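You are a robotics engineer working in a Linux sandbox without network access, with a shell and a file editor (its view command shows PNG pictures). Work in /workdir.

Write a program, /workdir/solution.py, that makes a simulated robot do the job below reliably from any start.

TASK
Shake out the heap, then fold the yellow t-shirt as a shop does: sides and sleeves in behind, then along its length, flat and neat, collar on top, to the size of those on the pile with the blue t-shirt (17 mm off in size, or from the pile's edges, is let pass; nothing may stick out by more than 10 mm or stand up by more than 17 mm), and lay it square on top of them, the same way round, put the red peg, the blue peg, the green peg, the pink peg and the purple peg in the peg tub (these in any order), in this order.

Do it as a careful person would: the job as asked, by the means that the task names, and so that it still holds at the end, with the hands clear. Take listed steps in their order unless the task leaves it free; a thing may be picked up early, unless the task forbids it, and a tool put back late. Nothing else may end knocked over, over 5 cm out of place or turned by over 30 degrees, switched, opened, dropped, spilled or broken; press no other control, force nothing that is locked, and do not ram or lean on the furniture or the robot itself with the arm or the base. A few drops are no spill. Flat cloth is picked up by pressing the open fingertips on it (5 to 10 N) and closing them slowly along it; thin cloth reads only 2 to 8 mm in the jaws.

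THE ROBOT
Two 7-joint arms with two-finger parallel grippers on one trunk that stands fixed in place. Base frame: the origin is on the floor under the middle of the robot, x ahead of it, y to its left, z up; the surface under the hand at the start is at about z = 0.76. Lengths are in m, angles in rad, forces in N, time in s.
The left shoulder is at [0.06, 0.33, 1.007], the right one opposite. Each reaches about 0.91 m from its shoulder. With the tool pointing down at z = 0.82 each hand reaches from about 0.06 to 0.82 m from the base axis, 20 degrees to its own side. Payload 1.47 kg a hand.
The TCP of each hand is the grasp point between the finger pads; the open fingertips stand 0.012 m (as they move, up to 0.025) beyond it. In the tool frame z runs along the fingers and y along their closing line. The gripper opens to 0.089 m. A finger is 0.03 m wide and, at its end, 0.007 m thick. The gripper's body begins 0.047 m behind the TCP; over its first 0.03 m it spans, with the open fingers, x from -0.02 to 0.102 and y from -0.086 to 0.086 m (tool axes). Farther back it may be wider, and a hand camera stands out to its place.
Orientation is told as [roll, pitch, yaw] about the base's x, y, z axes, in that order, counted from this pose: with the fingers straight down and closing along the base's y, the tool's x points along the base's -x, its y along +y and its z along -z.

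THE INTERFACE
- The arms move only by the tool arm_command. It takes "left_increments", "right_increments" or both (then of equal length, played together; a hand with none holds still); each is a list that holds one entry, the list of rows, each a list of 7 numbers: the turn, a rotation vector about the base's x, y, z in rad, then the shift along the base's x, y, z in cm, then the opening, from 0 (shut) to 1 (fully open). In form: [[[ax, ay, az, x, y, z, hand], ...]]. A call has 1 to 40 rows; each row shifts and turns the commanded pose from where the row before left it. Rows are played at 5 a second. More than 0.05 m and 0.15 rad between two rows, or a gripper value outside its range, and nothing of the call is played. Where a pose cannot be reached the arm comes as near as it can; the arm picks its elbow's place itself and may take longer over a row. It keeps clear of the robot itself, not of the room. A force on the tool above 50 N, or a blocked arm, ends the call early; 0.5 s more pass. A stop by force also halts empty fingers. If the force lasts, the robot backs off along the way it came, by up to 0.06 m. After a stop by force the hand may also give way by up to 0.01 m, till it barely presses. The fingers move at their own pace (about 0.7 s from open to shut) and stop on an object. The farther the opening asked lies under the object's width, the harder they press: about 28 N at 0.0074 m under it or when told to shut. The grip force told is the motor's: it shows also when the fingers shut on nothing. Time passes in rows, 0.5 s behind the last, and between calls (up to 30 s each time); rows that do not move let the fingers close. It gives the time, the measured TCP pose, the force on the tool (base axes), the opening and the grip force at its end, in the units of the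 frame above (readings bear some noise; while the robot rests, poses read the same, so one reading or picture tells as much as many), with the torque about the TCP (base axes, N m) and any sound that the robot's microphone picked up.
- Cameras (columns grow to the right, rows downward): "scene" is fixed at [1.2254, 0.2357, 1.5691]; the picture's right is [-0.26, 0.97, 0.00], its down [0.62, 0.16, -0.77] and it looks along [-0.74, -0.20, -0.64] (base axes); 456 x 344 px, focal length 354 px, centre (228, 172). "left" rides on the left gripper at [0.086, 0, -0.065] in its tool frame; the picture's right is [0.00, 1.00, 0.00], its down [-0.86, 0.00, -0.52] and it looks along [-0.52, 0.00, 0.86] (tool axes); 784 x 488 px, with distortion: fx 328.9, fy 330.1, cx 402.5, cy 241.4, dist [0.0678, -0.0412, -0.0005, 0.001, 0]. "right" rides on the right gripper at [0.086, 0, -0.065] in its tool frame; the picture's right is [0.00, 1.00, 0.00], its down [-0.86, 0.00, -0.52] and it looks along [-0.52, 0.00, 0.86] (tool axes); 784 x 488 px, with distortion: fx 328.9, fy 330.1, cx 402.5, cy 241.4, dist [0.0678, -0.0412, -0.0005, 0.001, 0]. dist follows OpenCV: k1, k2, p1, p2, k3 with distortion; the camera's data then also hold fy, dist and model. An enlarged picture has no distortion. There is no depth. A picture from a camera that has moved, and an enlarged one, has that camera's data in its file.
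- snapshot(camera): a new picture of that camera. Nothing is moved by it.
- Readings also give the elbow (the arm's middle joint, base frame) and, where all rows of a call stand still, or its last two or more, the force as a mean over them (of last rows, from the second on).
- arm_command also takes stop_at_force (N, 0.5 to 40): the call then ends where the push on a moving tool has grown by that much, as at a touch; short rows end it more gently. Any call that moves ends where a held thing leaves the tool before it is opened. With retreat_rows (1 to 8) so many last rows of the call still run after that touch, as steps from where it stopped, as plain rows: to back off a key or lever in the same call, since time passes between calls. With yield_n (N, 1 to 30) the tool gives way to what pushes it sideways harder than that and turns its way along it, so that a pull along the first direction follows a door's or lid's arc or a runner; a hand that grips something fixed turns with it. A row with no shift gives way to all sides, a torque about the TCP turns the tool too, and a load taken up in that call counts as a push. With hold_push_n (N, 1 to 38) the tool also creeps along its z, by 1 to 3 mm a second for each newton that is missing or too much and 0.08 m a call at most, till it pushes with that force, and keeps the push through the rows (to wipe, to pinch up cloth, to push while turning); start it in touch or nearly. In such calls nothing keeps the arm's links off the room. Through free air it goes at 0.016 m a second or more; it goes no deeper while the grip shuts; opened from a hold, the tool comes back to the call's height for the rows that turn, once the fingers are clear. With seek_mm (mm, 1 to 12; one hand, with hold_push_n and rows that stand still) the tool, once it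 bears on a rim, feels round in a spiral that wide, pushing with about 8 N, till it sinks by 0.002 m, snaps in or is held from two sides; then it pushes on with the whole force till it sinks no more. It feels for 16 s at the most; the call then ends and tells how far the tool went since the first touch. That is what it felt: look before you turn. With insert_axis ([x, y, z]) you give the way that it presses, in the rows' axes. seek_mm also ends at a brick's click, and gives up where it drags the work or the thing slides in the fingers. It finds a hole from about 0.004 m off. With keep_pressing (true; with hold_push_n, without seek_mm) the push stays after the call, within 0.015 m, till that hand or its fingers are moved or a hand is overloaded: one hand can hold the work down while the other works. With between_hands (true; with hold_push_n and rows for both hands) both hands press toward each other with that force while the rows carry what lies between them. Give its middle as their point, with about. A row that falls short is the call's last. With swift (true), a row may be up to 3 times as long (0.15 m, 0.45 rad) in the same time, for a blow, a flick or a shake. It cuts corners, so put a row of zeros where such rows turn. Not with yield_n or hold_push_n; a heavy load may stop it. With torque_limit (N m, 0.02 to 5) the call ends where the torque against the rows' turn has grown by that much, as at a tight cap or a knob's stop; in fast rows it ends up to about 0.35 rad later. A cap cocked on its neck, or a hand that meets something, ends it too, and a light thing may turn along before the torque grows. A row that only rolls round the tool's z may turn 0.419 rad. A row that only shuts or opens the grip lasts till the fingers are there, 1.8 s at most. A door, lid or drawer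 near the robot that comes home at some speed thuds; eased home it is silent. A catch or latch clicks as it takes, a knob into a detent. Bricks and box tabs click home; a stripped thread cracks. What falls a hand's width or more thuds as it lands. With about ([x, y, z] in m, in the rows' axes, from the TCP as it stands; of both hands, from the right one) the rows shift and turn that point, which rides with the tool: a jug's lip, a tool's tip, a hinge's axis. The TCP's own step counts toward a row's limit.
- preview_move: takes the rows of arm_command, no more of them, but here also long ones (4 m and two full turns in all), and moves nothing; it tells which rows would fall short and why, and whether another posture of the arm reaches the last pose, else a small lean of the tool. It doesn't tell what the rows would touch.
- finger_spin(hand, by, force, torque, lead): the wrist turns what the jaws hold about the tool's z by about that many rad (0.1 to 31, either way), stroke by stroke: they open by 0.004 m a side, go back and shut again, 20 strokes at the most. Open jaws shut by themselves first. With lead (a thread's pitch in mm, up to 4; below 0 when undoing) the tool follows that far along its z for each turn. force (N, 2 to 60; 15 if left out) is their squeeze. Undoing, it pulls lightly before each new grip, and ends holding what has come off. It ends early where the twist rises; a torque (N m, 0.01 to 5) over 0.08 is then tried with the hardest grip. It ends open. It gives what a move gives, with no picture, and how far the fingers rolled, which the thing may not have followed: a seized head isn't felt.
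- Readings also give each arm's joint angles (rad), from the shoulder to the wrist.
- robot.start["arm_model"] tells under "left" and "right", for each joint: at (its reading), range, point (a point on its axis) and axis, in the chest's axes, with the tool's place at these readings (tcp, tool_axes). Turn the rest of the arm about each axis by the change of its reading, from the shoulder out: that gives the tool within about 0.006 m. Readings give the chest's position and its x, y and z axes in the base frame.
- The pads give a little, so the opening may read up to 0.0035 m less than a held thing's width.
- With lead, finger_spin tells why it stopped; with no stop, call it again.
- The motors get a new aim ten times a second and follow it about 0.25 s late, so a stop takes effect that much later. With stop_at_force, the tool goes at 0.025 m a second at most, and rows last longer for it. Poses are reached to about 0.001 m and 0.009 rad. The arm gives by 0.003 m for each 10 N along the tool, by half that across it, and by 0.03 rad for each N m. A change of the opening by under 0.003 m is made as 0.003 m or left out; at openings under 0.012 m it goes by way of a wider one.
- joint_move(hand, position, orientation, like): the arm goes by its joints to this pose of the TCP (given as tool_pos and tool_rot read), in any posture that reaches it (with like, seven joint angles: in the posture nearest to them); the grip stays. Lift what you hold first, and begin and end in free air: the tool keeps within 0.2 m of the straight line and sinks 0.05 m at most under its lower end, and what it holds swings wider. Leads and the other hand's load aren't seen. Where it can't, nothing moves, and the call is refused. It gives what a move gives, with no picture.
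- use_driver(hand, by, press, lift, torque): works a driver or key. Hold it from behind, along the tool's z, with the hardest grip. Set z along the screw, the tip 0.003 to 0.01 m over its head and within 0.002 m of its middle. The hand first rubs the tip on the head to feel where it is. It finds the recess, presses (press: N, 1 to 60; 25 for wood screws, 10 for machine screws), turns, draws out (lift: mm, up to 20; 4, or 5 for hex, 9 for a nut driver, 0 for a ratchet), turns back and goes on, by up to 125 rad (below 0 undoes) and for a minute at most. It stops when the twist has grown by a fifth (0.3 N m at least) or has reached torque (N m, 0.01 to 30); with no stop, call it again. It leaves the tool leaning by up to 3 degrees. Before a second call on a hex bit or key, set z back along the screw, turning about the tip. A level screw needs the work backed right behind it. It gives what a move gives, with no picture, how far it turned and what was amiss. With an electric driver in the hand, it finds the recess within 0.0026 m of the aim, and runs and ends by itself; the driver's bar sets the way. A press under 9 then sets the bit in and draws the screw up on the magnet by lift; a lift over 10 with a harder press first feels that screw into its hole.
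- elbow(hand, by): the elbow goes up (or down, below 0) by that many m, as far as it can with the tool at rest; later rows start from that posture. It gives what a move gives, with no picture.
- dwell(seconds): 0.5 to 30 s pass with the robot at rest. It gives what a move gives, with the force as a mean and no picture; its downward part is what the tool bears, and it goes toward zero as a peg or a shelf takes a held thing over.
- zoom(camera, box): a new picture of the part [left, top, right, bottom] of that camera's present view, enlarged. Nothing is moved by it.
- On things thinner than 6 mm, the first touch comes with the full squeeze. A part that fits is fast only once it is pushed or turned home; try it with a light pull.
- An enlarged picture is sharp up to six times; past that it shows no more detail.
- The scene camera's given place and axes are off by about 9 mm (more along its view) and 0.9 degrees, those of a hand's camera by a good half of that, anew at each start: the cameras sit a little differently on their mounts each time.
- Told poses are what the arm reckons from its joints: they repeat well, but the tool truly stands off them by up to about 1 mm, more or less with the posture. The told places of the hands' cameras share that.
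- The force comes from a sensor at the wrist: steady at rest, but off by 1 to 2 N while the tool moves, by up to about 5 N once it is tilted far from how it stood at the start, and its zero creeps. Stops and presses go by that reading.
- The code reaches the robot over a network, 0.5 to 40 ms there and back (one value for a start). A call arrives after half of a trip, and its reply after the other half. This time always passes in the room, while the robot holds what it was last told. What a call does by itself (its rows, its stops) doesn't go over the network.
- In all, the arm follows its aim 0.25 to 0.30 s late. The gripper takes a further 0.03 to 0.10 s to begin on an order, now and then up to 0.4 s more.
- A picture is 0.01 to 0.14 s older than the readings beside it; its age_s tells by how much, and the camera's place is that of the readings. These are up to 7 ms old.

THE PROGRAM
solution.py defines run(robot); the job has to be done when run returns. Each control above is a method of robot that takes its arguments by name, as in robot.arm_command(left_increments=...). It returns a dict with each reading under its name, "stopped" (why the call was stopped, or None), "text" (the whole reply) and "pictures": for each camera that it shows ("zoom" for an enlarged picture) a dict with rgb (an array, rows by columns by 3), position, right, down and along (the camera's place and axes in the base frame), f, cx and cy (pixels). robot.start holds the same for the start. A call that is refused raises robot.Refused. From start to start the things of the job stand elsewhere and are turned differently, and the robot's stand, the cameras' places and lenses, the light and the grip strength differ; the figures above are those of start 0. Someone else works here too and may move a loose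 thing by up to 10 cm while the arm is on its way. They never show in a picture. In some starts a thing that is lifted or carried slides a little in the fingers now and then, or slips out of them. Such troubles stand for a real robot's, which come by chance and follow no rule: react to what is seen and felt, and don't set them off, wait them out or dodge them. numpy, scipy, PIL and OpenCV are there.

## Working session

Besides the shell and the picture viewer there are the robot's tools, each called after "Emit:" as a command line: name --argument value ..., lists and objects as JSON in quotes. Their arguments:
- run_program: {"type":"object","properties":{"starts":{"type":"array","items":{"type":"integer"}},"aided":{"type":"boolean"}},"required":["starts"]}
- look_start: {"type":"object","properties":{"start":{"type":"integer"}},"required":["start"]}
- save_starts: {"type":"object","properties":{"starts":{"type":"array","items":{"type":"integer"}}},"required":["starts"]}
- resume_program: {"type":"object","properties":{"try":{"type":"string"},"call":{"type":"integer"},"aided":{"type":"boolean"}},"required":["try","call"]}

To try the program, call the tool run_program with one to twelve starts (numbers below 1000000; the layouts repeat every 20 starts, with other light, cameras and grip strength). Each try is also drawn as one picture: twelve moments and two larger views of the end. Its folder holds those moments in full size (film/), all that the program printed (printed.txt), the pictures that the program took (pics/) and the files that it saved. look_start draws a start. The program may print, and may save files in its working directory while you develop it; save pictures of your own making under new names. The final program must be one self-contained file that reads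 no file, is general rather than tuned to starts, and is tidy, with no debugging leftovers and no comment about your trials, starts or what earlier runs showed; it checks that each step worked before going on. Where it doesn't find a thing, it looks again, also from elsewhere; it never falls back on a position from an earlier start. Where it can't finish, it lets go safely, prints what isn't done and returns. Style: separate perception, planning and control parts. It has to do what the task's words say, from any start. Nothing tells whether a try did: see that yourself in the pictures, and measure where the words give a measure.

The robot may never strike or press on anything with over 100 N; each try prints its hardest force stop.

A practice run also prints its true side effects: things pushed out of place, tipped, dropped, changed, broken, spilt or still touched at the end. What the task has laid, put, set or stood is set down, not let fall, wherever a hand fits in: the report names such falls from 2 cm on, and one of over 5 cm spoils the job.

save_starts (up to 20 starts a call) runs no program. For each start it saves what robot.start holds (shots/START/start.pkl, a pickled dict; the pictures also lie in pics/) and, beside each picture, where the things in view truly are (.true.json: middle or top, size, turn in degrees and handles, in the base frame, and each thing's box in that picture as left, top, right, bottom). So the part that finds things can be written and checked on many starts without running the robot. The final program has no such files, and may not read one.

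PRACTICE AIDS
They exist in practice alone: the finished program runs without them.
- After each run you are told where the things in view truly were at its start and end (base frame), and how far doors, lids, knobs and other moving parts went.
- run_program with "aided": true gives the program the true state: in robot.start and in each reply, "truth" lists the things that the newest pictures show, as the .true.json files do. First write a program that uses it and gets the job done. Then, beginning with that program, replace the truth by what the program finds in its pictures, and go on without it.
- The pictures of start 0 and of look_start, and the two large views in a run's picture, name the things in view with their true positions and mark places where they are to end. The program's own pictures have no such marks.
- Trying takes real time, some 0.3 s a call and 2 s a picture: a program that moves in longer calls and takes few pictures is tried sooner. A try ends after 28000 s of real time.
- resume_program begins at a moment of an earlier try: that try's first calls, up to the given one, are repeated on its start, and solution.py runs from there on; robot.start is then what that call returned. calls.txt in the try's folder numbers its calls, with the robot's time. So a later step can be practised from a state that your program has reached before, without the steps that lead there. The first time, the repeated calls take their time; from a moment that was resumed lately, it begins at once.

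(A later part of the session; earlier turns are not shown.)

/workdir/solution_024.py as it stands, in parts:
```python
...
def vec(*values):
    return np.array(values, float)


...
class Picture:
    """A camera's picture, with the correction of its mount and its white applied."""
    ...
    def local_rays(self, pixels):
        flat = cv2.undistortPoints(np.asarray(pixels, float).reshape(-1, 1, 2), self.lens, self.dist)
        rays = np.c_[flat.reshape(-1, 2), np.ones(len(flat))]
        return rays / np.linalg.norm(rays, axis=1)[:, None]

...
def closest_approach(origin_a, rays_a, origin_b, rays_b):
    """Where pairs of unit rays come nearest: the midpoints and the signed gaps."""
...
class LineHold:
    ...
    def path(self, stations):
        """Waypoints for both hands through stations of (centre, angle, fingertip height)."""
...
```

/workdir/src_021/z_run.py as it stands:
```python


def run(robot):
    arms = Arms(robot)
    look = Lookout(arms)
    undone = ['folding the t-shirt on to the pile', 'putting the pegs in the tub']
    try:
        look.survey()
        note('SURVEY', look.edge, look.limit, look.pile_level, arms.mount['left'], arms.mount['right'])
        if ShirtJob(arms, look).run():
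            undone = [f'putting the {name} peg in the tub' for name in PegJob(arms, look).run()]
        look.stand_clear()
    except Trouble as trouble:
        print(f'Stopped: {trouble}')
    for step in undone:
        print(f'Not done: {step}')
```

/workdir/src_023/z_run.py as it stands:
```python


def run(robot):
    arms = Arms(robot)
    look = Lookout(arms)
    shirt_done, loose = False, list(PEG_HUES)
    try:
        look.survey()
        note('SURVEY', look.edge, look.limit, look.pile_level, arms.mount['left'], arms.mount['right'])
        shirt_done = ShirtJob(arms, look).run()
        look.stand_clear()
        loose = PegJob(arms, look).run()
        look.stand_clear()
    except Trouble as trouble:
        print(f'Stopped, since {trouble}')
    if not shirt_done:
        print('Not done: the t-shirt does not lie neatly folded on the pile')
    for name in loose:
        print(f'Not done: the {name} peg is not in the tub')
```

```bash
cd /workdir && cat src/c_things.py src/g_look.py
```

```text
# ---------------------------------------------------------------- perception: pile, pegs and tub

Box = namedtuple('Box', 'centre angle length width')


def bounding_box(points):
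    """The least rectangle round some points; the angle is that of its length."""
    centre, size, angle = cv2.minAreaRect((points * 1000).astype(np.float32))
    return Box(vec(*centre) / 1000, angle + 90 * (size[1] > size[0]), max(size) / 1000, min(size) / 1000)


def right_half(picture, edge, z):
    return TopView(picture, (edge - 0.02, -0.62), (edge + 0.56, 0.12), z)


def find_blue_shirt(picture, edge, z):
    view = right_half(picture, edge, z)
    found = pieces(opened(has_hue(view.colours, PILE_HUES), 3), 15000)
    if not found:
        raise Trouble('the blue t-shirt is not in view')
    return Shape(view, found[0])


def find_pile_level(pictures, edge):
    """The height of the blue t-shirt's outline, from two pictures taken side by side above it."""
    z = TABLE_Z + 0.03
    sights = []
    for picture in pictures:
        sights += picture.origin, unit(vec(*find_blue_shirt(picture, edge, z).centre, z) - picture.origin)
    return float(closest_approach(*sights)[0][2])


def find_pile(picture, edge, z):
    """The blue t-shirt as a panel whose origin is at its collar, with the shaded rim round it."""
    shape = find_blue_shirt(picture, edge, z)
    box = bounding_box(shape.outline)
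    ways = [heading(box.angle), -heading(box.angle)]
    collar_end = min(ways, key=lambda way: ((shape.view.points[shape.mask] - box.centre) @ way
                                            > box.length / 2 - 0.02).sum())
    seen = fit_panel(shape, -collar_end)
    return Panel(Frame(seen.frame.at(-PILE_RIM, 0), seen.frame.down), seen.length + 2 * PILE_RIM,
                 seen.width + 2 * PILE_RIM, seen.waver)


def find_tub(picture, edge):
    view = right_half(picture, edge, TABLE_Z + TUB_HEIGHT)
    found = pieces(opened(has_hue(view.colours, TUB_HUES), 3), 700)
    if not found or found[0].sum() < 3000:
        raise Trouble('the peg tub is not in view')
    middle = view.points[found[0]].mean(0)
    points = [view.points[piece] for piece in found]
    return bounding_box(np.vstack([part for part in points if norm(part.mean(0) - middle) < 0.1]))


def find_pegs(picture, edge, z=TABLE_Z + 0.016):
    """The pegs in view, by colour."""
    view = right_half(picture, edge, z)
    pegs = {}
    for name, hues in PEG_HUES.items():
        mask = opened(closed(has_hue(view.colours, hues), 7), 3)
        boxes = [bounding_box(view.points[piece]) for piece in pieces(mask, 450)]
        boxes = [box for box in boxes if 0.055 < box.length < 0.1 and 0.01 < box.width < 0.032]
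        if boxes:
            pegs[name] = min(boxes, key=lambda box: abs(box.length - PEG_LENGTH))
    return pegs


def shows_in_tub(picture, tub, name):
    """Whether some of a peg is seen within the tub's rim."""
    view = TopView(picture, tub.centre - 0.1, tub.centre + 0.1, TABLE_Z + TUB_HEIGHT)
    inside = np.abs(Frame(tub.centre, heading(tub.angle)).of(view.points)).max(0) < tub.width / 2
    return opened(inside & has_hue(view.colours, PEG_HUES[name]), 3).sum() > 60


# ---------------------------------------------------------------- perception: the t-shirt on the pile


def find_relief(pictures, cloth):
    """The heights of the cloth well inside its outline: the levels at which some pictures of it agree best."""
    inner = cloth.view.points[cloth.depth > 0.012]
    low, high = inner.min(0) - 0.015, inner.max(0) + 0.015
    levels = cloth.view.z + np.arange(-0.016, 0.05, 0.002)

    def blurred(image, sigma):
        return cv2.GaussianBlur(image, (0, 0), sigma)

    def grain(picture, z):
        shade = np.log(TopView(picture, low, high, z).colours[..., :2].sum(-1) + 0.05)
        fine = blurred(shade, 0.8) - blurred(shade, 4)
        return fine / (np.sqrt(blurred(fine ** 2, 4)) + 0.002)

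    discord = [blurred(np.var([grain(picture, z) for picture in pictures], 0), 7) for z in levels]
    rows, columns = ((inner - low) / cloth.view.step).round().astype(int).T
    return levels[np.argmin(discord, 0)][rows, columns]


def misfit_on_pile(pictures, edge, pile, level):
    """The worst fault of the folded shirt on the pile, as a share of what is let pass.

    The last picture is from straight above it. The collar lies low on the pile, the other edges are thick.
    """
    low, high = (find_cloth(pictures[-1], edge, level + rise) for rise in (0.013, 0.029))
    collar = find_collar(low, pile.frame)
    s, t = pile.frame.of(high.outline)
    ends = vec(-pile.frame.of(low.outline)[0].min(), s.max() - pile.length) - CLOTH_THICKNESS / 2
    widest = vec(t.max(), -t.min()) - (pile.width + CLOTH_THICKNESS) / 2
    near_pile = np.linalg.norm(low.view.points - pile.frame.at(pile.length / 2, 0), axis=-1) < 0.2
    bare = pieces(opened(near_pile & has_hue(low.view.colours, PILE_HUES), 5), 2500)
    note('   lying', ends, widest, len(bare), collar.neck_error, lies_face_up(low, collar.frame))
    if (bare or np.abs([ends, widest]).max() > 2 * OFF_LIMIT or collar.neck_error > 0.0045
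            or not lies_face_up(low, collar.frame)):
        return np.inf
    lines, bumps = zip(*(fit_edge(high, pile.frame, sign, 0.06, pile.length - 0.03) for sign in (1, -1)))
    sides = np.abs([np.polyval(line, 0.54 * pile.length) for line in lines]) - (pile.width + CLOTH_THICKNESS) / 2
    off = np.abs([*ends, *widest, *sides, ends.sum(), widest.sum(), sides.sum()]).max()
    stick_out = max(*(widest - sides), *bumps)
    stand_up = np.ptp(np.percentile(find_relief(pictures, high), (50, 98)))
    note('   faults', 'L', ends.sum(), 'Wmax', widest.sum(), 'W', sides.sum(), 'sides', sides, 'out', widest - sides, vec(*bumps), 'up', stand_up)
    return max(off / OFF_LIMIT, stick_out / STICK_OUT_LIMIT, stand_up / STAND_UP_LIMIT)


# ---------------------------------------------------------------- the job: looking round


class Lookout:
    """Takes the cameras to where they see the table, and keeps what holds for the whole job."""

    def __init__(self, arms):
        self.arms = arms
        self.edge = None
        self.limit = None
        self.pile_level = None
        self.pile_top = None

    def survey(self):
        """Views the table from several places, to calibrate the hand cameras and find the room to work in."""
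        arms = self.arms
        spots = {'left': [(0.42, 0.30, 0.47), (0.60, 0.22, 0.36), (0.45, 0.20, 0.50)],
                 'right': [(0.45, -0.28, 0.47), (0.60, -0.17, 0.36), (0.45, -0.20, 0.50)]}
        start = dict(arms.pose)
        shots = {hand: [arms.shot(hand)] for hand in HANDS}
        arms.move(**{hand: altered(start[hand], (0, 0, max(0, 1.15 - start[hand][2])), FULL_GAP) for hand in HANDS})
        for index, (share, tilt) in enumerate(((0.5, 31), (0.75, 15), (1.0, 31))):
            poses = {}
            for hand in HANDS:
                x, y, height = spots[hand][index]
                yaw = (1 - share) * np.degrees(start[hand][6]) + share * 180 * SIDE[hand]
                poses[hand] = camera_pose(vec(x, y, TABLE_Z + height), yaw, tilt)
            arms.move(settle=1, **poses)
            for hand in HANDS:
                shots[hand].append(arms.shot(hand))
                arms.raise_elbow(hand)
        for hand in HANDS:
            arms.mount[hand] = calibrate_mount(shots[hand])
            arms.white[hand] = table_white(shots[hand][-1], vec(*spots[hand][-1][:2]))
        arms.white['scene'] = table_white(arms.robot.start['pictures']['scene'], vec(0.52, 0.15))
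        self.edge = find_table_edge(Picture(shots['left'][1], arms.mount['left'], arms.white['left']))
        self.limit = find_free_limit(Picture(shots['right'][-1], arms.mount['right'], arms.white['right']), self.edge)

    def gauge_pile(self):
        """Finds the level of the pile's outline by sight and the height of its top by touch."""
        centre = self.blue_shirt(TABLE_Z + 0.03).centre
        pictures = [self.view_from('right', centre + (-0.03, dy), 0.33) for dy in (-0.06, 0.06)]
        self.pile_level = find_pile_level(pictures, self.edge)
        seen_top = self.pile_level + PILE_CROWN
        self.pile_top = self.arms.dab('right', centre, -180, seen_top) or seen_top

    def view_from(self, hand, spot, height):
        """A picture straight down from over a spot."""
        self.arms.move(settle=1, **{hand: self.way_up(hand, spot, height)})
        return self.arms.picture(hand)

    def way_up(self, hand, spot, height, tilt=CAMERA_TILT):
        pose = self.arms.pose[hand]
        return [hover(hand, pose, max(0.0, TABLE_Z + 0.15 - pose[2])),
                camera_pose(vec(*spot, TABLE_Z + height), 180 * SIDE[hand], tilt)]

    def stand_clear(self, left_y=None):
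        """Lifts both hands to where they look down on the table."""
        left_y = self.limit + 0.22 if left_y is None else left_y
        self.arms.move(settle=1, left=self.way_up('left', vec(self.edge + 0.25, left_y), 0.545, 22),
                       right=self.way_up('right', vec(self.edge + 0.14, -0.22), 0.5))
        for hand in HANDS:
            self.arms.straighten(hand)

    def cloth(self, z, left_y=None):
        """The yellow shirt from above; where it is not before the left arm, it is looked for to either side."""
        for y in (left_y, 0.45, 0.1):
            self.stand_clear(y)
            try:
                return find_cloth(self.arms.picture('left'), self.edge, z)
            except Trouble:
                pass
        return find_cloth(self.arms.picture('right'), self.edge, z)

    def blue_shirt(self, z):
        """The blue shirt from high up; where it is not before the right arm, it is looked for from other places."""
        for x, y in ((0.14, -0.22), (0.14, -0.4), (0.3, -0.3), (0.2, -0.08)):
            try:
                return find_blue_shirt(self.view_from('right', vec(self.edge + x, y), 0.5), self.edge, z)
            except Trouble:
                pass
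        raise Trouble('the blue t-shirt is not to be seen')

    def pile(self):
        """The pile, seen from close above it."""
        centre = self.blue_shirt(self.pile_level).centre
        return find_pile(self.view_from('right', centre - (0.02, 0), 0.36), self.edge, self.pile_level)

    def pile_from_above(self, pile):
        """Pictures of what lies on the pile from three places, the last from over its middle."""
        middle = pile.frame.at(pile.length / 2, 0)
        offsets = (-0.06, -0.05), (-0.06, 0.05), (-0.02, 0)
        return [self.view_from('right', middle + offset, 0.36) for offset in offsets]
```

```bash
cd /workdir && cat src/c_shirt.py src/e_plan.py
```

```text
# ---------------------------------------------------------------- perception: the t-shirt

Collar = namedtuple('Collar', 'frame half_width neck_error shoulder_error')
Side = namedtuple('Side', 'sign frame clean')
Panel = namedtuple('Panel', 'frame length width waver')


class Frame:
    """Coordinates on the shirt: s down from the middle between the neck points, t across."""

    def __init__(self, origin, down):
        self.origin, self.down, self.across = np.asarray(origin, float), unit(down), normal(unit(down))

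    def at(self, s, t):
        return self.origin + np.multiply.outer(s, self.down) + np.multiply.outer(t, self.across)

    def of(self, points):
        offset = np.asarray(points) - self.origin
        return offset @ self.down, offset @ self.across


def rms(misfits):
    return float(np.sqrt(np.mean(np.minimum(np.abs(misfits), 0.012) ** 2)))


def find_cloth(picture, edge, z=TABLE_Z + 0.004):
    view = TopView(picture, (edge - 0.03, -0.45), (edge + 0.51, 0.78), z)
    found = pieces(opened(is_yellow(view.colours), 3), 4000)
    if not found:
        raise Trouble('the yellow t-shirt is not in view')
    vivid = view.colours[..., 2] < 0.42 * view.colours[..., 0]
    return Shape(view, max(found, key=lambda piece: (piece & vivid).sum()))


def hanging_view(picture, top, across, half_width, drop):
    """The points and colours of an upright plane that hangs from a point."""
    heights, offsets = np.meshgrid(np.arange(top[2] - drop, top[2] - 0.02, 0.0015),
                                   np.arange(-half_width, half_width, 0.0015), indexing='ij')
    points = np.dstack([top[:2] + offsets[..., None] * across, heights])
    return points, picture.sample(points)


def find_low_end(picture, holder):
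    """The ray from the camera to the lowest end of the cloth that hangs from a point, if that is in view."""
    points, colours = hanging_view(picture, holder, normal(unit(holder[:2] - picture.origin[:2])), 0.14, 0.62)
    heights = points[..., 2]
    found = pieces(opened(is_yellow(colours) & (colours[..., 2] < 0.45 * colours[..., 0]), 3), 150)
    if not found:
        return None
    cloth = max(found[:3], key=lambda piece: (heights[piece] - heights.min()).sum())
    lowest = heights[cloth].min()
    end = points[cloth & (heights < lowest + 0.025)].mean(0)
    end[2] = lowest
    return unit(end - picture.origin)


def printed_area(colours, cloth):
    """How many pixels of a filled mask of the cloth show the print that is on its front."""
    marks = opened(cloth & ~is_yellow(colours) & (colours.max(-1) > 0.3), 5)
    return int(marks.sum())


def hangs_facing(picture, top, across):
    """Whether the shirt that hangs from a line shows its front to a camera."""
    _, colours = hanging_view(picture, top, across, 0.25, 0.3)
    found = pieces(opened(is_yellow(colours), 3), 2000)
    return bool(found) and printed_area(colours, ndimage.binary_fill_holes(found[0])) > 60


def lies_face_up(cloth, frame):
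    s, t = frame.of(cloth.view.points)
    return printed_area(cloth.view.colours, cloth.mask & (np.abs(s - 0.15) < 0.08) & (np.abs(t) < 0.09)) > 350


def find_collar(cloth, expected=None):
    """The stretch of the outline that best fits a neckline with a shoulder beside it.

    Where the shirt is expected to lie in some frame, only the outline near that frame's origin is searched.
    The errors are in metres; those of the shoulders are keyed by the sign of t.
    """
    share = np.linspace(-1, 1, 13)
    beyond = vec(0.006, 0.015, 0.03, 0.045, 0.06, 0.075, 0.09)
    fall = np.interp(beyond, (0, 0.015, 0.082, 0.132), (0, 0.012, 0.046, 0.075))
    probes = vec(-0.004, 0.004)[:, None]

    def misfit(frame, half):
        def along(s, t):
            return (cloth.depth_at(frame.at(s + probes, t + 0 * probes)) - 0.85 * probes).ravel()
        return (along(0.015 * (1 - share ** 2), half * share),
                {side: along(fall, side * (half + beyond)) for side in (1, -1)})

    def cost(frame, half):
        neck, shoulders = misfit(frame, half)
        better, worse = sorted(rms(values) for values in shoulders.values())
        return 1.5 * rms(neck) + better + 0.15 * worse

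    def frame_of(x):
        return Frame(x[:2], heading(np.degrees(x[2])))

    guesses = []
    outline = cloth.outline[::2]
    for i, first in enumerate(outline):
        ahead = np.roll(outline, -i, 0)[:110]
        last = ahead[np.argmax(np.linalg.norm(ahead - first, axis=1) >= 2 * NECK_HALF - 0.003)]
        x = vec(*(first + last) / 2, np.radians(bearing(normal(last - first))), NECK_HALF - 0.0015)
        astray = bool(expected) and (frame_of(x).down @ expected.down < 0.8 or norm(x[:2] - expected.origin) > 0.06)
        guesses.append((cost(frame_of(x), x[3]) + astray, x))
    fits = []
    for _, x in sorted(guesses, key=lambda guess: guess[0])[:8]:
        def residuals(x):
            neck, shoulders = misfit(frame_of(x), x[3])
            return np.r_[1.5 * neck, shoulders[1], shoulders[-1], 0.7 * (x[3] - NECK_HALF)]
        x = least_squares(residuals, x, loss='cauchy', f_scale=0.002, x_scale=(0.01, 0.01, 0.1, 0.01), max_nfev=15).x
        fits.append((cost(frame_of(x), x[3]) + max(0.0, abs(x[3] - NECK_HALF) - 0.007), x))
    x = min(fits, key=lambda fit: fit[0])[1]
    neck, shoulders = misfit(frame_of(x), x[3])
    return Collar(frame_of(x), x[3], rms(neck), {side: rms(values) for side, values in shoulders.items()})


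def is_sound(cloth, collar):
    """Whether a collar fits well enough, with a whole shirt below it, to be believed without other signs."""
    s = collar.frame.of(cloth.outline)[0]
    return (collar.neck_error + min(collar.shoulder_error.values()) < 0.0064
            and cloth.area > 0.07 and s.min() > -0.03 and s.max() > 0.35)


def find_side(cloth, collar, side):
    """One side of the shirt from the shoulder to the hem corner, or None where either is not seen.

    Its frame is fitted to the hem corner; it is clean when that corner and the sleeve lie spread out.
    """
    neck = collar.frame.at(0, side * collar.half_width)
    tip = cloth.extreme(collar.frame.down + 0.8 * side * collar.frame.across)
    astray = norm(tip - collar.frame.at(BODY_LENGTH, side * BODY_HALF))
    if collar.shoulder_error[side] > 0.005 or abs(norm(tip - neck) - 0.44) > 0.07 or astray > 0.14:
        return None
    cut = np.vstack([np.linspace((-0.15, 0), (-0.015, 0), 8), np.linspace((0, -0.015), (0, -0.09), 6)]) * (1, side)
    angle = bearing(tip - neck) - side * bearing((BODY_LENGTH, BODY_HALF - NECK_HALF))
    fit = least_squares(lambda x: cloth.depth_at(Frame(x[:2], heading(x[2])).at(*cut.T)), vec(*tip, angle),
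                        loss='soft_l1', f_scale=0.003, x_scale=(0.01, 0.01, 5), max_nfev=25)
    corner = Frame(fit.x[:2], heading(fit.x[2]))
    sleeve = collar.frame.at(vec(0.09, 0.14), side * vec(0.16, 0.18))
    clean = (rms(fit.fun) < 0.0035 and corner.down @ collar.frame.down > 0.88
             and abs(norm(corner.origin - neck) - 0.445) < 0.03 and cloth.depth_at(sleeve).min() > 0)
    note('   side', side, bool(clean), rms(fit.fun), collar.shoulder_error[side], norm(corner.origin - neck))
    return Side(side, Frame(corner.at(-BODY_LENGTH, -side * BODY_HALF), corner.down), clean)


def fit_edge(shape, frame, side, first, last):
    """The line t(s) of the outline on one side between two values of s, and its worst departure from that."""
    s, t = frame.of(shape.outline)
    chosen = (s > first) & (s < last) & (side * t > 0.03)
    if chosen.sum() < 20:
        raise Trouble('an edge of the t-shirt is not in view')
    line = np.polyfit(s[chosen], t[chosen], 1)
    return line, float(np.abs(t[chosen] - np.polyval(line, s[chosen])).max())


def fit_panel(shape, down):
    """The place and size of a shirt with its sides folded in, from a rough idea of its direction."""
    frame = Frame(shape.centre, down)
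    for _ in range(3):
        s = frame.of(shape.outline)[0]
        edges = [fit_edge(shape, frame, side, s.min() + 0.055, s.max() - 0.025) for side in (1, -1)]
        slope, offset = (edges[0][0] + edges[1][0]) / 2
        frame = Frame(frame.at(0, offset), frame.down + slope * frame.across)
    s, t = frame.of(shape.outline)
    return Panel(Frame(frame.at(s.min(), 0), frame.down), np.ptp(s) + shape.view.step,
                 np.ptp(t) + shape.view.step, max(edge[1] for edge in edges))


def find_hem(cloth):
    """The shirt's frame from its hem, where that lies straight with both corners free; else None."""
    corners = cv2.approxPolyDP((cloth.outline * 1000).astype(np.float32), 6, True)[:, 0] / 1000
    cut = np.vstack([np.linspace((0, -0.9), (0, 0.9), 11), np.linspace((-0.02, 1), (-0.13, 1), 6),
                     np.linspace((-0.02, -1), (-0.13, -1), 6)])

    def misfit(x):
        return cloth.depth_at(Frame(x[:2], heading(x[2])).at(cut[:, 0], cut[:, 1] * x[3]))

    guesses = [vec(*(first + last) / 2, bearing(last - first) - 90, norm(last - first) / 2)
               for first, last in itertools.permutations(corners, 2) if 0.24 < norm(last - first) < 0.35]
    fits = [least_squares(misfit, x, loss='soft_l1', f_scale=0.003, x_scale=(0.01, 0.01, 5, 0.01), max_nfev=20)
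            for x in sorted(guesses, key=lambda x: rms(misfit(x)))[:6]]
    for fit in sorted(fits, key=lambda fit: rms(fit.fun)):
        frame = Frame(fit.x[:2] - BODY_LENGTH * heading(fit.x[2]), heading(fit.x[2]))
        beyond = frame.of(cloth.outline)[0].max() - BODY_LENGTH
        if rms(fit.fun) < 0.0065 and 0.13 < fit.x[3] < 0.175 and beyond < 0.025 and cloth.area > 0.07:
            note('   hem', rms(fit.fun), fit.x[3])
            return frame
    return None


# ---------------------------------------------------------------- planning: the t-shirt

Lay = namedtuple('Lay', 'end angle way')


def awkwardness(ends):
    """How hard it is for the hands to take two points: too far to reach, or one hand under the other arm."""
    cost = 0.0
    for hand, other in (HANDS, HANDS[::-1]):
        arm = ends[other] - SHOULDER[other][:2]
        offset = ends[hand] - SHOULDER[other][:2]
        clearance = norm(offset - arm * np.clip(offset @ arm / (arm @ arm), 0, 1))
        reach = norm(ends[hand] - SHOULDER[hand][:2])
        cost += max(0.0, 0.22 - clearance) + max(0.0, reach - 0.72) * 0.6 + max(0.0, reach - 0.8) * 3
    return cost + max(0.0, ends['right'][1] - ends['left'][1]) * 0.5


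def share_out(first, second):
    """Gives two points to the two hands."""
    return min(({'left': first, 'right': second}, {'left': second, 'right': first}), key=awkwardness)


def handiest(holds):
    """Of some pairs of ends, the one that the hands take most easily, if they can take any."""
    return min((ends for ends in holds if awkwardness(ends) < 0.16), key=awkwardness, default=None)


def kept_clear(point, toward, limit):
    """A point drawn toward another, as far as the fingers need to stay on the free part of the table."""
    lack = limit + 0.015 - point[1]
    return point + (toward - point) * np.clip(lack / max(toward[1] - point[1], 0.001), 0, 0.4)


def plan_lay(edge, limit, forward, width, angle):
    """Where to end trailing the shirt sideways, collar to the left, as near as the free part of the table lets it lie.

    The shirt trails behind the hands by its width, which go away from the robot if forward is 1.
    """
    way = forward * heading(angle - 90)
    body = [(0.228, 0.0), (0.228, width - 0.18), (0.1, width), (-0.205, width - 0.08), (-0.205, 0.0)]
    offsets = np.array([along * heading(angle) - behind * way for along, behind in body])
    x = max(0.004 - offsets[:, 0].min(), 0.07)
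    return Lay(vec(edge + x, limit - offsets[:, 1].min()), angle, way)


def hem_corner(cloth, frame, sign):
    return cloth.within(cloth.extreme(frame.down + 0.8 * sign * frame.across), 0.028)


def plan_hem_hold(cloth, frame):
    return handiest([share_out(*(hem_corner(cloth, frame, sign) for sign in (1, -1)))])


def side_ends(cloth, frame, sign):
    """A shoulder for the left hand, and the hem corner below it for the right.

    Where the side is short, its hem is tucked in; it is then taken higher up, so that the hem can fall free.
    """
    shoulder = np.array([frame.at(s, sign * t) for t in (0.1, 0.085, 0.07, 0.055) for s in np.arange(0.03, 0.1, 0.002)])
    shoulder = shoulder[cloth.depth_at(shoulder) > 0.018]
    low = hem_corner(cloth, frame, sign)
    s, t = frame.of(low)
    if not len(shoulder) or s < 0.24 or sign * t < 0:
        return None
    if np.hypot(s, t) < 0.385:
        flank = frame.at(max(s - 0.07, 0.235), sign * np.arange(0.2, 0.03, -0.002))
        low = next(iter(flank[cloth.depth_at(flank) > 0.02]), low)
    return {'left': shoulder[0], 'right': low}


def plan_side_hold(cloth, frame, signs):
    """The ends of the first of some sides that the hands can take."""
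    holds = (side_ends(cloth, frame, sign) for sign in signs)
    return next((ends for ends in holds if ends and handiest([ends])), None)


def plan_corner_hold(cloth):
    """The corner that has trailed farthest behind the shirt, with one of the ends that it was held by."""
    tips = [cloth.extreme(way) for way in ((-1, 0), (0.3, -1), (0.3, 1))]
    near, right, left = (cloth.within(tip, 0.028) for tip in tips)
    holds = []
    if cloth.area > 0.07:
        holds = [{'left': near, 'right': right}, {'left': left, 'right': near}]
    elif cloth.area > 0.04 and cloth.stands_out(tips[0]):
        holds = [{'left': left, 'right': near}]
    return next((ends for ends in holds if norm(ends['left'] - ends['right']) > 0.2 and handiest([ends])), None)


def strip_widths(pile):
    """How wide to fold the shirt at the shoulders and at the hem; both ends spread when it is laid on the pile."""
    return pile.width - vec(0.025, 0.017)


def plan_first_fold(collar, sides, widths):
    """The ends of the line along which a side that lies spread out is folded in, and the way to that side."""
    shoulder, hem = widths / 2 + 0.001
    options = [({'left': collar.frame.at(0.048, side.sign * (collar.half_width - NECK_HALF + shoulder)),
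                 'right': side.frame.at(BODY_LENGTH - 0.022, side.sign * hem)},
                side.sign * side.frame.across) for side in sides if side.clean]
    return min((option for option in options if handiest(option[:1])), key=lambda option: awkwardness(option[0]),
               default=None)


def plan_second_fold(cloth, collar, sides, widths):
    """The same for the other side, measured from the first fold; None unless that fold is straight and in place."""
    for side in sides:
        hem = side.frame.at(BODY_LENGTH, 0)
        frame = Frame(collar.frame.origin, hem - collar.frame.origin)
        length = norm(hem - frame.origin)
        line, waver = fit_edge(cloth, frame, -side.sign, 0.06, length - 0.025)
        places = vec(0.048, length - 0.022)
        folds = -side.sign * np.polyval(line, places)
        note('   half', side.clean, 'length', length, 'folds', folds, 'want', widths / 2, 'waver', waver)
        if side.clean and waver < 0.009 and np.all(np.abs(folds - widths / 2) < (0.013, 0.019)):
            return dict(zip(HANDS, frame.at(places, side.sign * (widths - folds)))), side.sign * frame.across
    return None


def plan_length_fold(cloth, collar, pile):
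    """The ends of the line across the folded strip; None unless the strip is straight and as wide as planned."""
    strip = fit_panel(cloth, cloth.centre - collar.frame.origin)
    off_centre = strip.frame.of(collar.frame.origin)[1]
    fold = pile.length + 0.007

    def edges(s):
        return vec(*(np.polyval(fit_edge(cloth, strip.frame, -SIDE[hand], s - 0.03, s + 0.03)[0], s) for hand in HANDS))

    s, t = strip.frame.of(cloth.outline)
    shoulder, middle, upper, whole = vec(np.ptp(edges(0.07)), np.ptp(edges(fold)), np.ptp(t[s < fold]), np.ptp(t))
    note('   strip', strip.length, vec(shoulder, middle, upper, whole), pile.width, strip.waver, off_centre)
    if (shoulder < pile.width - 0.048 or middle < pile.width - 0.035 or upper > pile.width - 0.016
            or whole > pile.width - 0.006 or strip.waver > 0.011 or abs(strip.length - BODY_LENGTH) > 0.035
            or abs(off_centre) > 0.016):
        return None
    inset = np.clip((middle - 0.096) / 2, 0.027, 0.038)
    return {hand: strip.frame.at(fold, t + inset * SIDE[hand]) for hand, t in zip(HANDS, edges(fold))}


def plan_sleeve_pick(cloth, frame):
    """The sleeve that lies nearer to the robot."""
    tips = [cloth.extreme(sign * frame.across - 0.3 * frame.down) for sign in (1, -1)]
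    return cloth.within(min(tips, key=lambda tip: tip[0]), 0.022)


def plan_end_pick(cloth, collar):
    """The end by which the left hand laid the shirt out, where no corner stands out behind it."""
    def at_neck(tip):
        return collar.neck_error < 0.002 and norm(tip - collar.frame.origin) < 0.075

    near, left = cloth.extreme((-1, 0)), cloth.extreme((0.3, 1))
    if cloth.area < 0.04 or at_neck(left) or cloth.stands_out(near) and not at_neck(near):
        return None
    return cloth.within(left, 0.022)


def plan_tip_pick(cloth, turn):
    """The near tip of a shirt that has been laid out; of a heap, one of the two tips that stand out most."""
    if cloth.area > 0.04:
        return cloth.within(cloth.extreme((-1, 0)), 0.022)
    tips = [cloth.extreme(heading(angle)) for angle in range(0, 360, 20)]
    tips = [tip for tip in tips if norm(tip - SHOULDER['left'][:2]) < 0.76] or tips
    tips.sort(key=lambda tip: -norm(tip - cloth.centre))
    apart = [tip for tip in tips if norm(tip - tips[0]) > 0.1]
    return cloth.within(apart[0] if turn % 2 and apart else tips[0], 0.022)


def plan_lift_off(cloth, pile):
    """The point of the pile's top nearest to its left shoulder that lies well under the cloth; None if it is bare."""
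    spots = pile.frame.at(*np.mgrid[0.045:pile.length - 0.03:0.003, -0.06:0.06:0.003].reshape(2, -1))
    return min(spots[cloth.depth_at(spots) > 0.018], key=lambda spot: norm(spot - spots[0]), default=None)


# ---------------------------------------------------------------- planning: the pegs


def peg_pose(centre, angle, z, gap):
    """The right hand's pose with its fingertips at a height, closing across a peg."""
    return reaching('right', vec(*centre, z + finger_length(gap)), nearest_angle(angle, -115, 180), gap, limit=0.63)


def is_in_tub(tub, point):
    return np.abs(Frame(tub.centre, heading(tub.angle)).of(point)).max() < tub.width / 2


def place_in_tub(tub, count):
    """Where the next peg goes, and which way it lies: three side by side, the others on top."""
    angle = nearest_angle(tub.angle, 90, 90)
    return tub.centre + (-0.025, 0.025, 0.0, -0.012, 0.012)[count % 5] * heading(angle - 90), angle
```

```bash
cd /workdir && ls runs | sed 's/_start.*//' | sort | uniq -c | tail -14; ls runs/024_start215/pics | head -30; cat runs/024_start215/pics/$(ls runs/024_start215/pics | grep json | head -1); cat src/a_head.py; nproc
```

```text
      1 010
      1 012
      1 013
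      8 014
      1 015
      1 016
     12 017
     12 018
      1 019
      1 020
     12 021
      1 022
     12 023
     12 024
000_left.json
000_left.png
000_right.json
000_right.png
000_scene.json
000_scene.png
001_left.json
001_left.png
002_right.json
002_right.png
005_left.json
005_left.png
008_right.json
008_right.png
011_left.json
011_left.png
012_right.json
012_right.png
016_left.json
016_left.png
017_right.json
017_right.png
019_right.json
019_right.png
021_right.json
021_right.png
024_right.json
024_right.png
030_right.json
030_right.png
{"position": [0.28, 0.1385, 1.1514], "right": [0.0028, 1.0, -0.0005], "down": [0.8549, -0.0022, 0.5187], "along": [0.5187, -0.0019, -0.8549], "f": 328.9, "cx": 402.5, "cy": 241.4, "fy": 330.1, "dist": [0.0678, -0.0412, -0.0005, 0.001, 0], "model": "radial", "age_s": 0.092}"""Shake out and fold the yellow t-shirt, lay it on the pile, then put the pegs in the tub."""
import itertools
from collections import namedtuple

import cv2
import numpy as np
from scipy import ndimage
from scipy.optimize import least_squares
from scipy.spatial.transform import Rotation

TABLE_Z = 0.76
HANDS = ('left', 'right')
SIDE = {'left': 1, 'right': -1}
SHOULDER = {'left': np.array([0.06, 0.33, 1.007]), 'right': np.array([0.06, -0.33, 1.007])}
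FULL_GAP = 0.089
CAMERA_MOUNT = np.array([0.086, 0.0, -0.065])
CAMERA_TILT = 31.0
TOOL_DOWN = np.diag([-1.0, 1.0, -1.0])

# The cut of the t-shirt, the bearing at which it is laid for folding, and the time given to it.
NECK_HALF = 0.053
BODY_HALF = 0.157
BODY_LENGTH = 0.43
CLOTH_THICKNESS = 0.003
FOLD_ANGLE = 37.0
SHIRT_TIME = 1900.0

# What the task lets pass.
OFF_LIMIT = 0.017
STICK_OUT_LIMIT = 0.010
STAND_UP_LIMIT = 0.017

# The other things; hues are in degrees.
PILE_HUES = (188, 222)
PILE_RIM = 0.0045
PILE_CROWN = 0.007
TUB_HUES = (141, 180)
PEG_HUES = {'red': (353, 374), 'blue': (208, 236), 'green': (95, 138), 'pink': (318, 351), 'purple': (252, 300)}
TUB_HEIGHT = 0.05
PEG_LENGTH = 0.074


class Trouble(Exception):
    """A step did not go as planned."""


def vec(*values):
    return np.array(values, float)


def norm(v):
    return float(np.linalg.norm(v))


def unit(v):
    return np.asarray(v, float) / (norm(v) + 1e-12)


def heading(degrees):
    return vec(np.cos(np.radians(degrees)), np.sin(np.radians(degrees)))


def bearing(v):
    return float(np.degrees(np.arctan2(v[1], v[0])))


def normal(v):
    """The vector turned a quarter turn anticlockwise."""
    return vec(-v[1], v[0])


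def nearest_angle(angle, reference, period=360.0):
    return reference + (angle - reference + period / 2) % period - period / 2

2
```

```bash
cd /workdir && cat dev/stacks.py; cat dev/final.sh dev/build.sh; cat src/z_run.py; grep -h "faults\|MISFIT\|lying" runs/024_*/notes.txt | head -70
```

```text
import sys; sys.path.insert(0,'/workdir')
from dev.stereo import *
import pickle
def truths(r): return [json.loads(l) for l in open(r+'/truth.jsonl')] if os.path.exists(r+'/truth.jsonl') else []
def stacks(tag,word='MISFIT'):
    out=[]
    for r in runs(tag):
        M=mounts(r); piles=marks(r,'PILE'); ix=index(r); T=truths(r)
        for n,l in marks(r,word):
            pl=[p for p in piles if p[0]<n][-1][1]; v=nums(pl)
            ns=[k for k in ix if k<=n][-3:]
            ps=[pic_of(ix[k],M['right']) for k in ns]
            tr=[t for t in T if t['n']==ns[-1]]
            out.append(dict(r=r,n=n,ps=ps,centre=np.array(v[:2]),angle=v[2],length=v[3],width=v[4],top=v[5],var=pl[pl.index('{'):] if '{' in pl else '',mis=nums(l),truth={t['name']:t for t in tr[0]['truth']} if tr else {},files=[ix[k] for k in ns]))
    return out
if __name__=='__main__':
    ims=[]
    for s in stacks(sys.argv[1],*sys.argv[2:]):
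        lo=s['centre']-(0.145,0.125); hi=s['centre']+(0.145,0.125)
        him,col,h=show_height(s['ps'],lo,hi,0.805,0.85,'')
        f=S.Frame(s['centre'],S.heading(s['angle']))
        for im in (col,him):
            q=[f.at(a*s['length']/2,b*s['width']/2) for a,b in ((1,1),(1,-1),(-1,-1),(-1,1))]
            q=np.array([[(hi[1]-p[1])/0.0008,(hi[0]-p[0])/0.0008] for p in q]).round().astype(np.int32)
            cv2.polylines(im,[q],True,(255,255,255),1)
        ims+=[lab(col,f"{s['r'][-3:]}#{s['n']}"),him]
        y=s['truth'].get('yellow t-shirt',{}); b=s['truth'].get('folded blue t-shirt',{})
        print(s['r'][-3:],s['n'],s['var'][1:].replace("'time': 560, 'again': 370, ",''),'top',s['top'],s['mis']); print('    ',{k:v for k,v in y.items() if k not in('name','box')}); print('    ',{k:v for k,v in b.items() if k not in('name','box')})
    save('/tmp/a.png',tile(ims,8,1950))
#!/bin/bash
# the clean build
cd /workdir; python3 - <<'P'
import glob,re
s=''.join(open(f).read() for f in sorted(glob.glob('src/[a-z]_*.py')))
s=''.join(l for l in s.splitlines(True) if not re.match(r'\s*note\(',l))
s=re.sub(r'\n{4,}','\n\n\n',s)
s=re.sub(r'(?<!\n\n)\n(# -{20})',r'\n\n\1',s)
open('solution.py','w').write(s)
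P
python3 -m py_compile solution.py && python3 dev/lint.py; wc -l solution.py; awk 'length>120{print FILENAME": "FNR": "length}' solution.py
#!/bin/bash
# usage: build.sh [main.py]   (development build)
cd /workdir; cat src/[a-z]_*.py dev/harness.py "${@:-dev/main.py}" > solution.py; python3 -m py_compile solution.py && python3 -m pyflakes solution.py 2>/dev/null; wc -l solution.py


# ---------------------------------------------------------------- the job as a whole


def run(robot):
    """Folds the shirt on to the pile, then stows the pegs, and prints whatever is left undone."""
    arms = Arms(robot)
    look = Lookout(arms)
    shirt_done, loose = False, list(PEG_HUES)
    try:
        look.survey()
        look.gauge_pile()
        note('SURVEY', look.edge, look.limit, look.pile_level, arms.mount['left'], arms.mount['right'], look.pile_top)
        shirt_done = ShirtJob(arms, look).run()
        look.stand_clear()
        loose = PegJob(arms, look).run()
        look.stand_clear()
    except Trouble as trouble:
        print(f'Stopped, since {trouble}')
    if not shirt_done:
        print('Not done: the t-shirt does not lie neatly folded on the pile')
    for name in loose:
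        print(f'Not done: the {name} peg is not in the tub')
#148 [334s r0]    lying [0.0007 0.0022] [0.0091 0.0031] 0 0.0013 True
#148 [334s r0]    faults L 0.0029 Wmax 0.0121 W -0.0025 sides [ 0.0004 -0.0028] out [0.0087 0.0059] [0.0031 0.0016] up 0.006
#148 [334s r0] MISFIT 0.87
#449 [1211s r0]    lying [-0.0019  0.0083] [ 0.0053 -0.0003] 0 0.0042 True
#449 [1211s r0]    faults L 0.0064 Wmax 0.005 W -0.0117 sides [-0.0047 -0.007 ] out [0.01   0.0067] [0.0032 0.0014] up 0.006
#449 [1211s r0] MISFIT 0.9979
#151 [356s r0]    lying [-0.0018  0.0053] [ 0.002  -0.0022] 0 0.0011 True
#151 [356s r0]    faults L 0.0035 Wmax -0.0002 W -0.0125 sides [-0.0043 -0.0082] out [0.0064 0.006 ] [0.0082 0.0026] up 0.008
#151 [356s r0] MISFIT 0.8177
#178 [416s r0]    lying [-0.0004  0.006 ] [-0.0049  0.0052] 0 0.0009 True
#178 [416s r0]    faults L 0.0056 Wmax 0.0003 W -0.0109 sides [-0.0095 -0.0014] out [0.0045 0.0067] [0.0019 0.0025] up 0.006
#178 [416s r0] MISFIT 0.6672
#198 [465s r0]    lying [-0.0009  0.0095] [-0.0049 -0.0018] 0 0.0011 True
#198 [465s r0]    faults L 0.0086 Wmax -0.0067 W -0.0228 sides [-0.0131 -0.0097] out [0.0082 0.008 ] [0.0073 0.0032] up 0.006
#198 [465s r0] MISFIT 1.3398
#384 [991s r0]    lying [-0.0037  0.009 ] [0.0063 0.0013] 0 0.0014 True
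#384 [991s r0]    faults L 0.0054 Wmax 0.0076 W -0.0055 sides [-0.0002 -0.0053] out [0.0065 0.0066] [0.0063 0.0023] up 0.01
#384 [991s r0] MISFIT 0.6597
#106 [220s r0]    lying [ 0.011 -0.002] [0.0081 0.0068] 0 0.0011 True
#106 [220s r0]    faults L 0.0089 Wmax 0.0149 W -0.0017 sides [-0.0007 -0.001 ] out [0.0088 0.0078] [0.0031 0.0028] up 0.036
#106 [220s r0] MISFIT 2.1176
#207 [472s r0]    lying [0.0037 0.    ] [-0.      0.0136] 0 0.0016 True
#207 [472s r0]    faults L 0.0037 Wmax 0.0136 W -0.0063 sides [-0.0102  0.0039] out [0.0102 0.0097] [0.0037 0.0023] up 0.044
#207 [472s r0] MISFIT 2.5882
#108 [227s r0]    lying [0.0071 0.003 ] [-0.0016  0.0086] 0 0.001 True
#108 [227s r0]    faults L 0.0102 Wmax 0.007 W -0.0089 sides [-0.0073 -0.0015] out [0.0057 0.0101] [0.0038 0.0028] up 0.006
#108 [227s r0] MISFIT 1.0129
#274 [666s r0]    lying [0.0057 0.0006] [0.0024 0.0043] 0 0.001 True
#274 [666s r0]    faults L 0.0062 Wmax 0.0067 W -0.0067 sides [-0.0044 -0.0022] out [0.0069 0.0065] [0.0032 0.0018] up 0.008
#274 [666s r0] MISFIT 0.686
#154 [382s r0]    lying [0.0054 0.0053] [-0.0075  0.0043] 0 0.0012 True
#154 [382s r0]    faults L 0.0106 Wmax -0.0032 W -0.0147 sides [-0.0113 -0.0034] out [0.0038 0.0077] [0.0028 0.0023] up 0.006
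#154 [382s r0] MISFIT 0.8638
#105 [224s r0]    lying [0.0072 0.0044] [0.0078 0.0096] 0 0.0012 True
#105 [224s r0]    faults L 0.0116 Wmax 0.0175 W -0.0025 sides [-0.0014 -0.0011] out [0.0092 0.0107] [0.0022 0.0024] up 0.006
#105 [224s r0] MISFIT 1.0706
#197 [466s r0]    lying [0.0053 0.0051] [0.0144 0.0082] 0 0.001 True
#197 [466s r0]    faults L 0.0104 Wmax 0.0226 W 0.0032 sides [ 0.0042 -0.001 ] out [0.0101 0.0093] [0.0035 0.0024] up 0.008
#197 [466s r0] MISFIT 1.3273
#509 [1360s r0]    lying [0.0037 0.0061] [-0.0062 -0.0009] 0 0.0008 True
#509 [1360s r0]    faults L 0.0098 Wmax -0.007 W -0.0178 sides [-0.0089 -0.0089] out [0.0027 0.0081] [0.0034 0.0069] up 0.01
#509 [1360s r0] MISFIT 1.0495
#655 [1746s r0]    lying [0.0085 0.0047] [0.0081 0.0012] 0 0.0014 True
#655 [1746s r0]    faults L 0.0132 Wmax 0.0093 W -0.0066 sides [-0.0005 -0.0061] out [0.0086 0.0073] [0.0035 0.0018] up 0.008
#655 [1746s r0] MISFIT 0.8587
#164 [390s r0]    lying [0.0012 0.0055] [0.0008 0.0003] 0 0.0017 True
#164 [390s r0]    faults L 0.0067 Wmax 0.0011 W -0.0123 sides [-0.0075 -0.0047] out [0.0083 0.005 ] [0.0026 0.0029] up 0.006
#164 [390s r0] MISFIT 0.8303
#161 [396s r0]    lying [0.0065 0.004 ] [0.0156 0.0105] 0 0.0015 True
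#161 [396s r0]    faults L 0.0105 Wmax 0.0261 W 0.0069 sides [0.0024 0.0045] out [0.0132 0.0059] [0.0043 0.0066] up 0.008
#161 [396s r0] MISFIT 1.5337
#338 [828s r0]    lying [0.0021 0.0062] [-0.0009  0.0085] 0 0.0017 True
#338 [828s r0]    faults L 0.0083 Wmax 0.0076 W -0.0029 sides [-0.0033  0.0004] out [0.0023 0.0081] [0.003 0.002] up 0.01
#338 [828s r0] MISFIT 0.8089
#139 [335s r0]    lying [0.0003 0.006 ] [-0.0021  0.0011] 0 0.0011 True
#139 [335s r0]    faults L 0.0063 Wmax -0.0009 W -0.0113 sides [-0.0055 -0.0059] out [0.0034 0.007 ] [0.0039 0.0036] up 0.006
#139 [335s r0] MISFIT 0.6994
```

```bash
cd /workdir && sed -n 1,60p dev/stereo.py; cat runs/024_start215/calls.txt | head -22 | cut -c1-110
```

```text
import sys; sys.path.insert(0,'/workdir')
from dev.states import *
from scipy import ndimage
def mounts(r):
    v=nums(' '.join(open(r+'/notes.txt').read().split('SURVEY')[1].split('#')[0].split()))
    return {'left':np.array(v[3:9]),'right':np.array(v[9:15])}
def height(ps,lo,hi,zs,step=0.0008,win=9):
    cost=[]
    for z in zs:
        vs=[]
        for p in ps:
            g=np.log(S.TopView(p,lo,hi,z,step).colours[...,:2].sum(-1)+0.05)
            g=cv2.GaussianBlur(g,(0,0),0.9)-cv2.GaussianBlur(g,(0,0),5)
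            g/=np.sqrt(cv2.GaussianBlur(g*g,(0,0),5))+2e-3
            vs.append(g)
        cost.append(cv2.GaussianBlur(np.var(vs,0),(0,0),win/2))
    cost=np.array(cost); cost=ndimage.gaussian_filter1d(cost,1,0)
    return zs[cost.argmin(0)],cost.min(0)
def show_height(ps,lo,hi,z0,z1,txt=''):
    zs=np.arange(z0-0.01,z1+0.01,0.001); h,c=height(ps,lo,hi,zs)
    v=S.TopView(ps[-1],lo,hi,(z0+z1)/2,0.0008); m=ndimage.binary_fill_holes(S.is_yellow(v.colours))
    im=cv2.applyColorMap(np.clip((h-z0)/(z1-z0)*255,0,255).astype(np.uint8),cv2.COLORMAP_TURBO)[...,::-1].copy(); im[~m]//=4
    q=np.percentile(h[ndimage.binary_erosion(m,iterations=6)],[5,25,50,75,90,99])
    return lab(im[::-1,::-1],txt+' '+' '.join('%d'%(x*1000) for x in q)),np.ascontiguousarray(np.clip(v.colours*200,0,255).astype(np.uint8)[::-1,::-1]),h
1 0.0 s snapshot
2 0.1 s snapshot
3 1.0 s arm_command
4 5.0 s arm_command
5 5.0 s snapshot
6 6.3 s elbow
7 6.3 s snapshot
8 7.5 s elbow
9 10.0 s arm_command
10 10.0 s snapshot
11 10.1 s snapshot
12 10.9 s elbow
13 13.6 s arm_command
14 13.6 s snapshot
15 13.7 s snapshot
16 16.2 s arm_command
17 16.2 s snapshot
18 18.1 s arm_command
19 18.1 s snapshot
20 19.6 s arm_command
21 19.6 s snapshot
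22 21.6 s arm_command
```

```bash
cd /workdir && cat > dev/cal_cache.py <<'P'
import sys,glob,os,json,pickle,itertools
sys.path.insert(0,'/workdir')
import numpy as np, cv2
cv2.setNumThreads(1)
import solution_024 as S
def load(f):
    d=json.load(open(f[:-4]+'.json')); d['rgb']=cv2.imread(f)[...,::-1].copy(); return d
def one(r):
    out={}
    for hand in S.HANDS:
        fs=[f for f in sorted(glob.glob(r+f'/pics/*_{hand}.png')) if not os.path.basename(f).startswith('000')][:4]
        if len(fs)<4: return None
        shots=[load(f) for f in fs]; ps=[S.Picture(s) for s in shots]
        sift=cv2.SIFT_create(nfeatures=2500, contrastThreshold=0.015)
        ft=[sift.detectAndCompute(cv2.cvtColor(p.rgb,cv2.COLOR_RGB2GRAY),None) for p in ps]
        pairs=[]
        for i,j in itertools.combinations(range(4),2):
            if min(len(ft[i][0]),len(ft[j][0]))<10: continue
            m=[b for b,s in cv2.BFMatcher().knnMatch(ft[i][1],ft[j][1],k=2) if b.distance<0.75*s.distance]
            if not m: continue
            pa=np.array([ft[i][0][k.queryIdx].pt for k in m]); pb=np.array([ft[j][0][k.trainIdx].pt for k in m])
            pairs.append((i,j,pa,pb,ps[i].local_rays(pa),ps[j].local_rays(pb)))
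        for s in shots: s['rgb']=np.zeros((2,2,3),np.uint8)
        out[hand]=dict(files=fs,shots=shots,pairs=pairs)
    return r,out
if __name__=='__main__':
    from multiprocessing import Pool
    rs=[r for t in ('017','018','021','023','024') for r in sorted(glob.glob(f'runs/{t}_*'))]
    with Pool(2) as p: res=[x for x in p.map(one,rs) if x]
    pickle.dump(dict(res),open('/tmp/cal.pkl','wb')); print(len(res))
P
time python3 dev/cal_cache.py
cat > /tmp/cal1.py <<'P'
import sys,pickle; sys.path.insert(0,'/workdir')
import numpy as np, solution_024 as S
from scipy.optimize import least_squares
np.set_printoptions(precision=1,suppress=True,linewidth=200)
D=pickle.load(open('/tmp/cal.pkl','rb'))
spread=S.vec(.004,.004,.004,.007,.007,.007)
def prep(d):
    ps=[S.Picture(s) for s in d['shots']]; out=[]
    for i,j,pa,pb,ra,rb in d['pairs']:
        pts,g=S.closest_approach(ps[i].origin,ra@ps[i].axes.T,ps[j].origin,rb@ps[j].axes.T)
        good=(np.abs(g)<0.03)&(np.abs(pts[:,2]-0.8)<0.11)
        out.append((i,j,ra[good],rb[good],pa[good],pb[good]))
    return out
def geo(d,pairs,m):
    ps=[S.Picture(s,m) for s in d['shots']]
    r=[S.closest_approach(ps[i].origin,ra@ps[i].axes.T,ps[j].origin,rb@ps[j].axes.T) for i,j,ra,rb,*_ in pairs]
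    return np.vstack([x[0] for x in r]),np.concatenate([x[1] for x in r])
def old(d,pairs):
    x=np.zeros(6)
    for tol in (0.004,0.0015,0.0007):
        x=least_squares(lambda x:np.r_[geo(d,pairs,x*spread)[1]/tol,x],x,loss='cauchy').x
    return x*spread
if __name__=='__main__':
    R={}
    for r,v in D.items():
        for h,d in v.items():
            p=prep(d); m=old(d,p); pts,g=geo(d,p,m); R[r,h]=m
            if np.abs(m/spread).max()>2.8: print(r[5:],h,m*1000,[len(q[2]) for q in p],(np.abs(g)<0.001).sum())
    for h in S.HANDS:
        A=np.array([m for (r,hh),m in R.items() if hh==h])*1000
        print(h,'median',np.median(A,0),'mad sd',1.48*np.median(np.abs(A-np.median(A,0)),0),'sd',A.std(0))
P
time python3 /tmp/cal1.py
```

```text
60
017_start127 left [  1.    1.5  -5.6   5.1   9.9 -21.9] [17, 7, 31, 21, 51, 31] 122
017_start134 right [-1.  -4.9 13.7 -5.8 -1.9  1.3] [55, 15, 34, 28, 51, 21] 96
018_start137 left [-0.2  1.3 12.5  4.2 -2.  -2.7] [14, 5, 46, 10, 40, 23] 77
018_start138 right [  1.9   2.1 -14.   -6.4   4.7 -17.6] [22, 3, 12, 23, 42, 18] 64
018_start142 right [ 1.8 -0.8 11.6  1.5  2.5 -0.7] [21, 11, 21, 33, 61, 27] 97
018_start143 left [-1.2 -8.2 11.4  7.2  3.7 -5.2] [30, 5, 22, 24, 56, 25] 122
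021_start147 left [ -0.4   1.4 -14.3   4.8   3.   -0.6] [3, 4, 13, 5, 33, 18] 53
021_start156 left [ -1.9   2.6  17.2   0.6  -6.2 -15.5] [36, 7, 37, 24, 56, 26] 140
021_start157 left [  7.7   0.2  -4.2  -9.    2.6 -27.7] [17, 8, 25, 14, 24, 24] 59
023_start159 right [ -4.2   0.3 -25.8  -0.9   2.7  12.7] [5, 2, 4, 25, 63, 41] 88
023_start163 left [ -3.2   4.5  17.8   7.8  -4.6 -20. ] [37, 16, 41, 35, 87, 40] 203
023_start163 right [ 5.7 -1.2 11.6  5.7  1.3  6. ] [25, 3, 13, 29, 42, 28] 66
023_start169 right [-2.9 -2.  15.1 -0.1  3.  -0.5] [29, 8, 21, 38, 70, 30] 109
024_start212 left [ -1.3   0.3 -13.6  -1.2 -11.1  -6.5] [10, 5, 9, 11, 40, 17] 62
024_start215 right [-3.1  0.7 35.4 10.2  0.4 46.4] [40, 11, 26, 38, 57, 37] 103
024_start219 right [ 3.4 -2.5 14.   0.1 -7.6 -8.8] [22, 7, 13, 39, 56, 53] 106
024_start221 right [-1.9 -4.4 11.7  6.1 -5.2 11.4] [21, 3, 23, 49, 70, 41] 118
left median [ 0.7  0.2  0.7  0.9  0.9 -1.4] mad sd [3.3 3.4 7.  5.7 5.  5.8] sd [3.2 3.4 6.8 5.6 5.5 7.7]
right median [-0.8 -1.3 -0.6  1.7  0.1 -0.6] mad sd [3.  3.6 5.9 5.2 6.1 5.3] sd [3.2 3.3 8.6 5.2 5.7 9.5]
real	0m58.574s
user	1m49.953s
sys	0m0.983s

real	0m9.846s
user	0m9.930s
sys	0m0.092s
```

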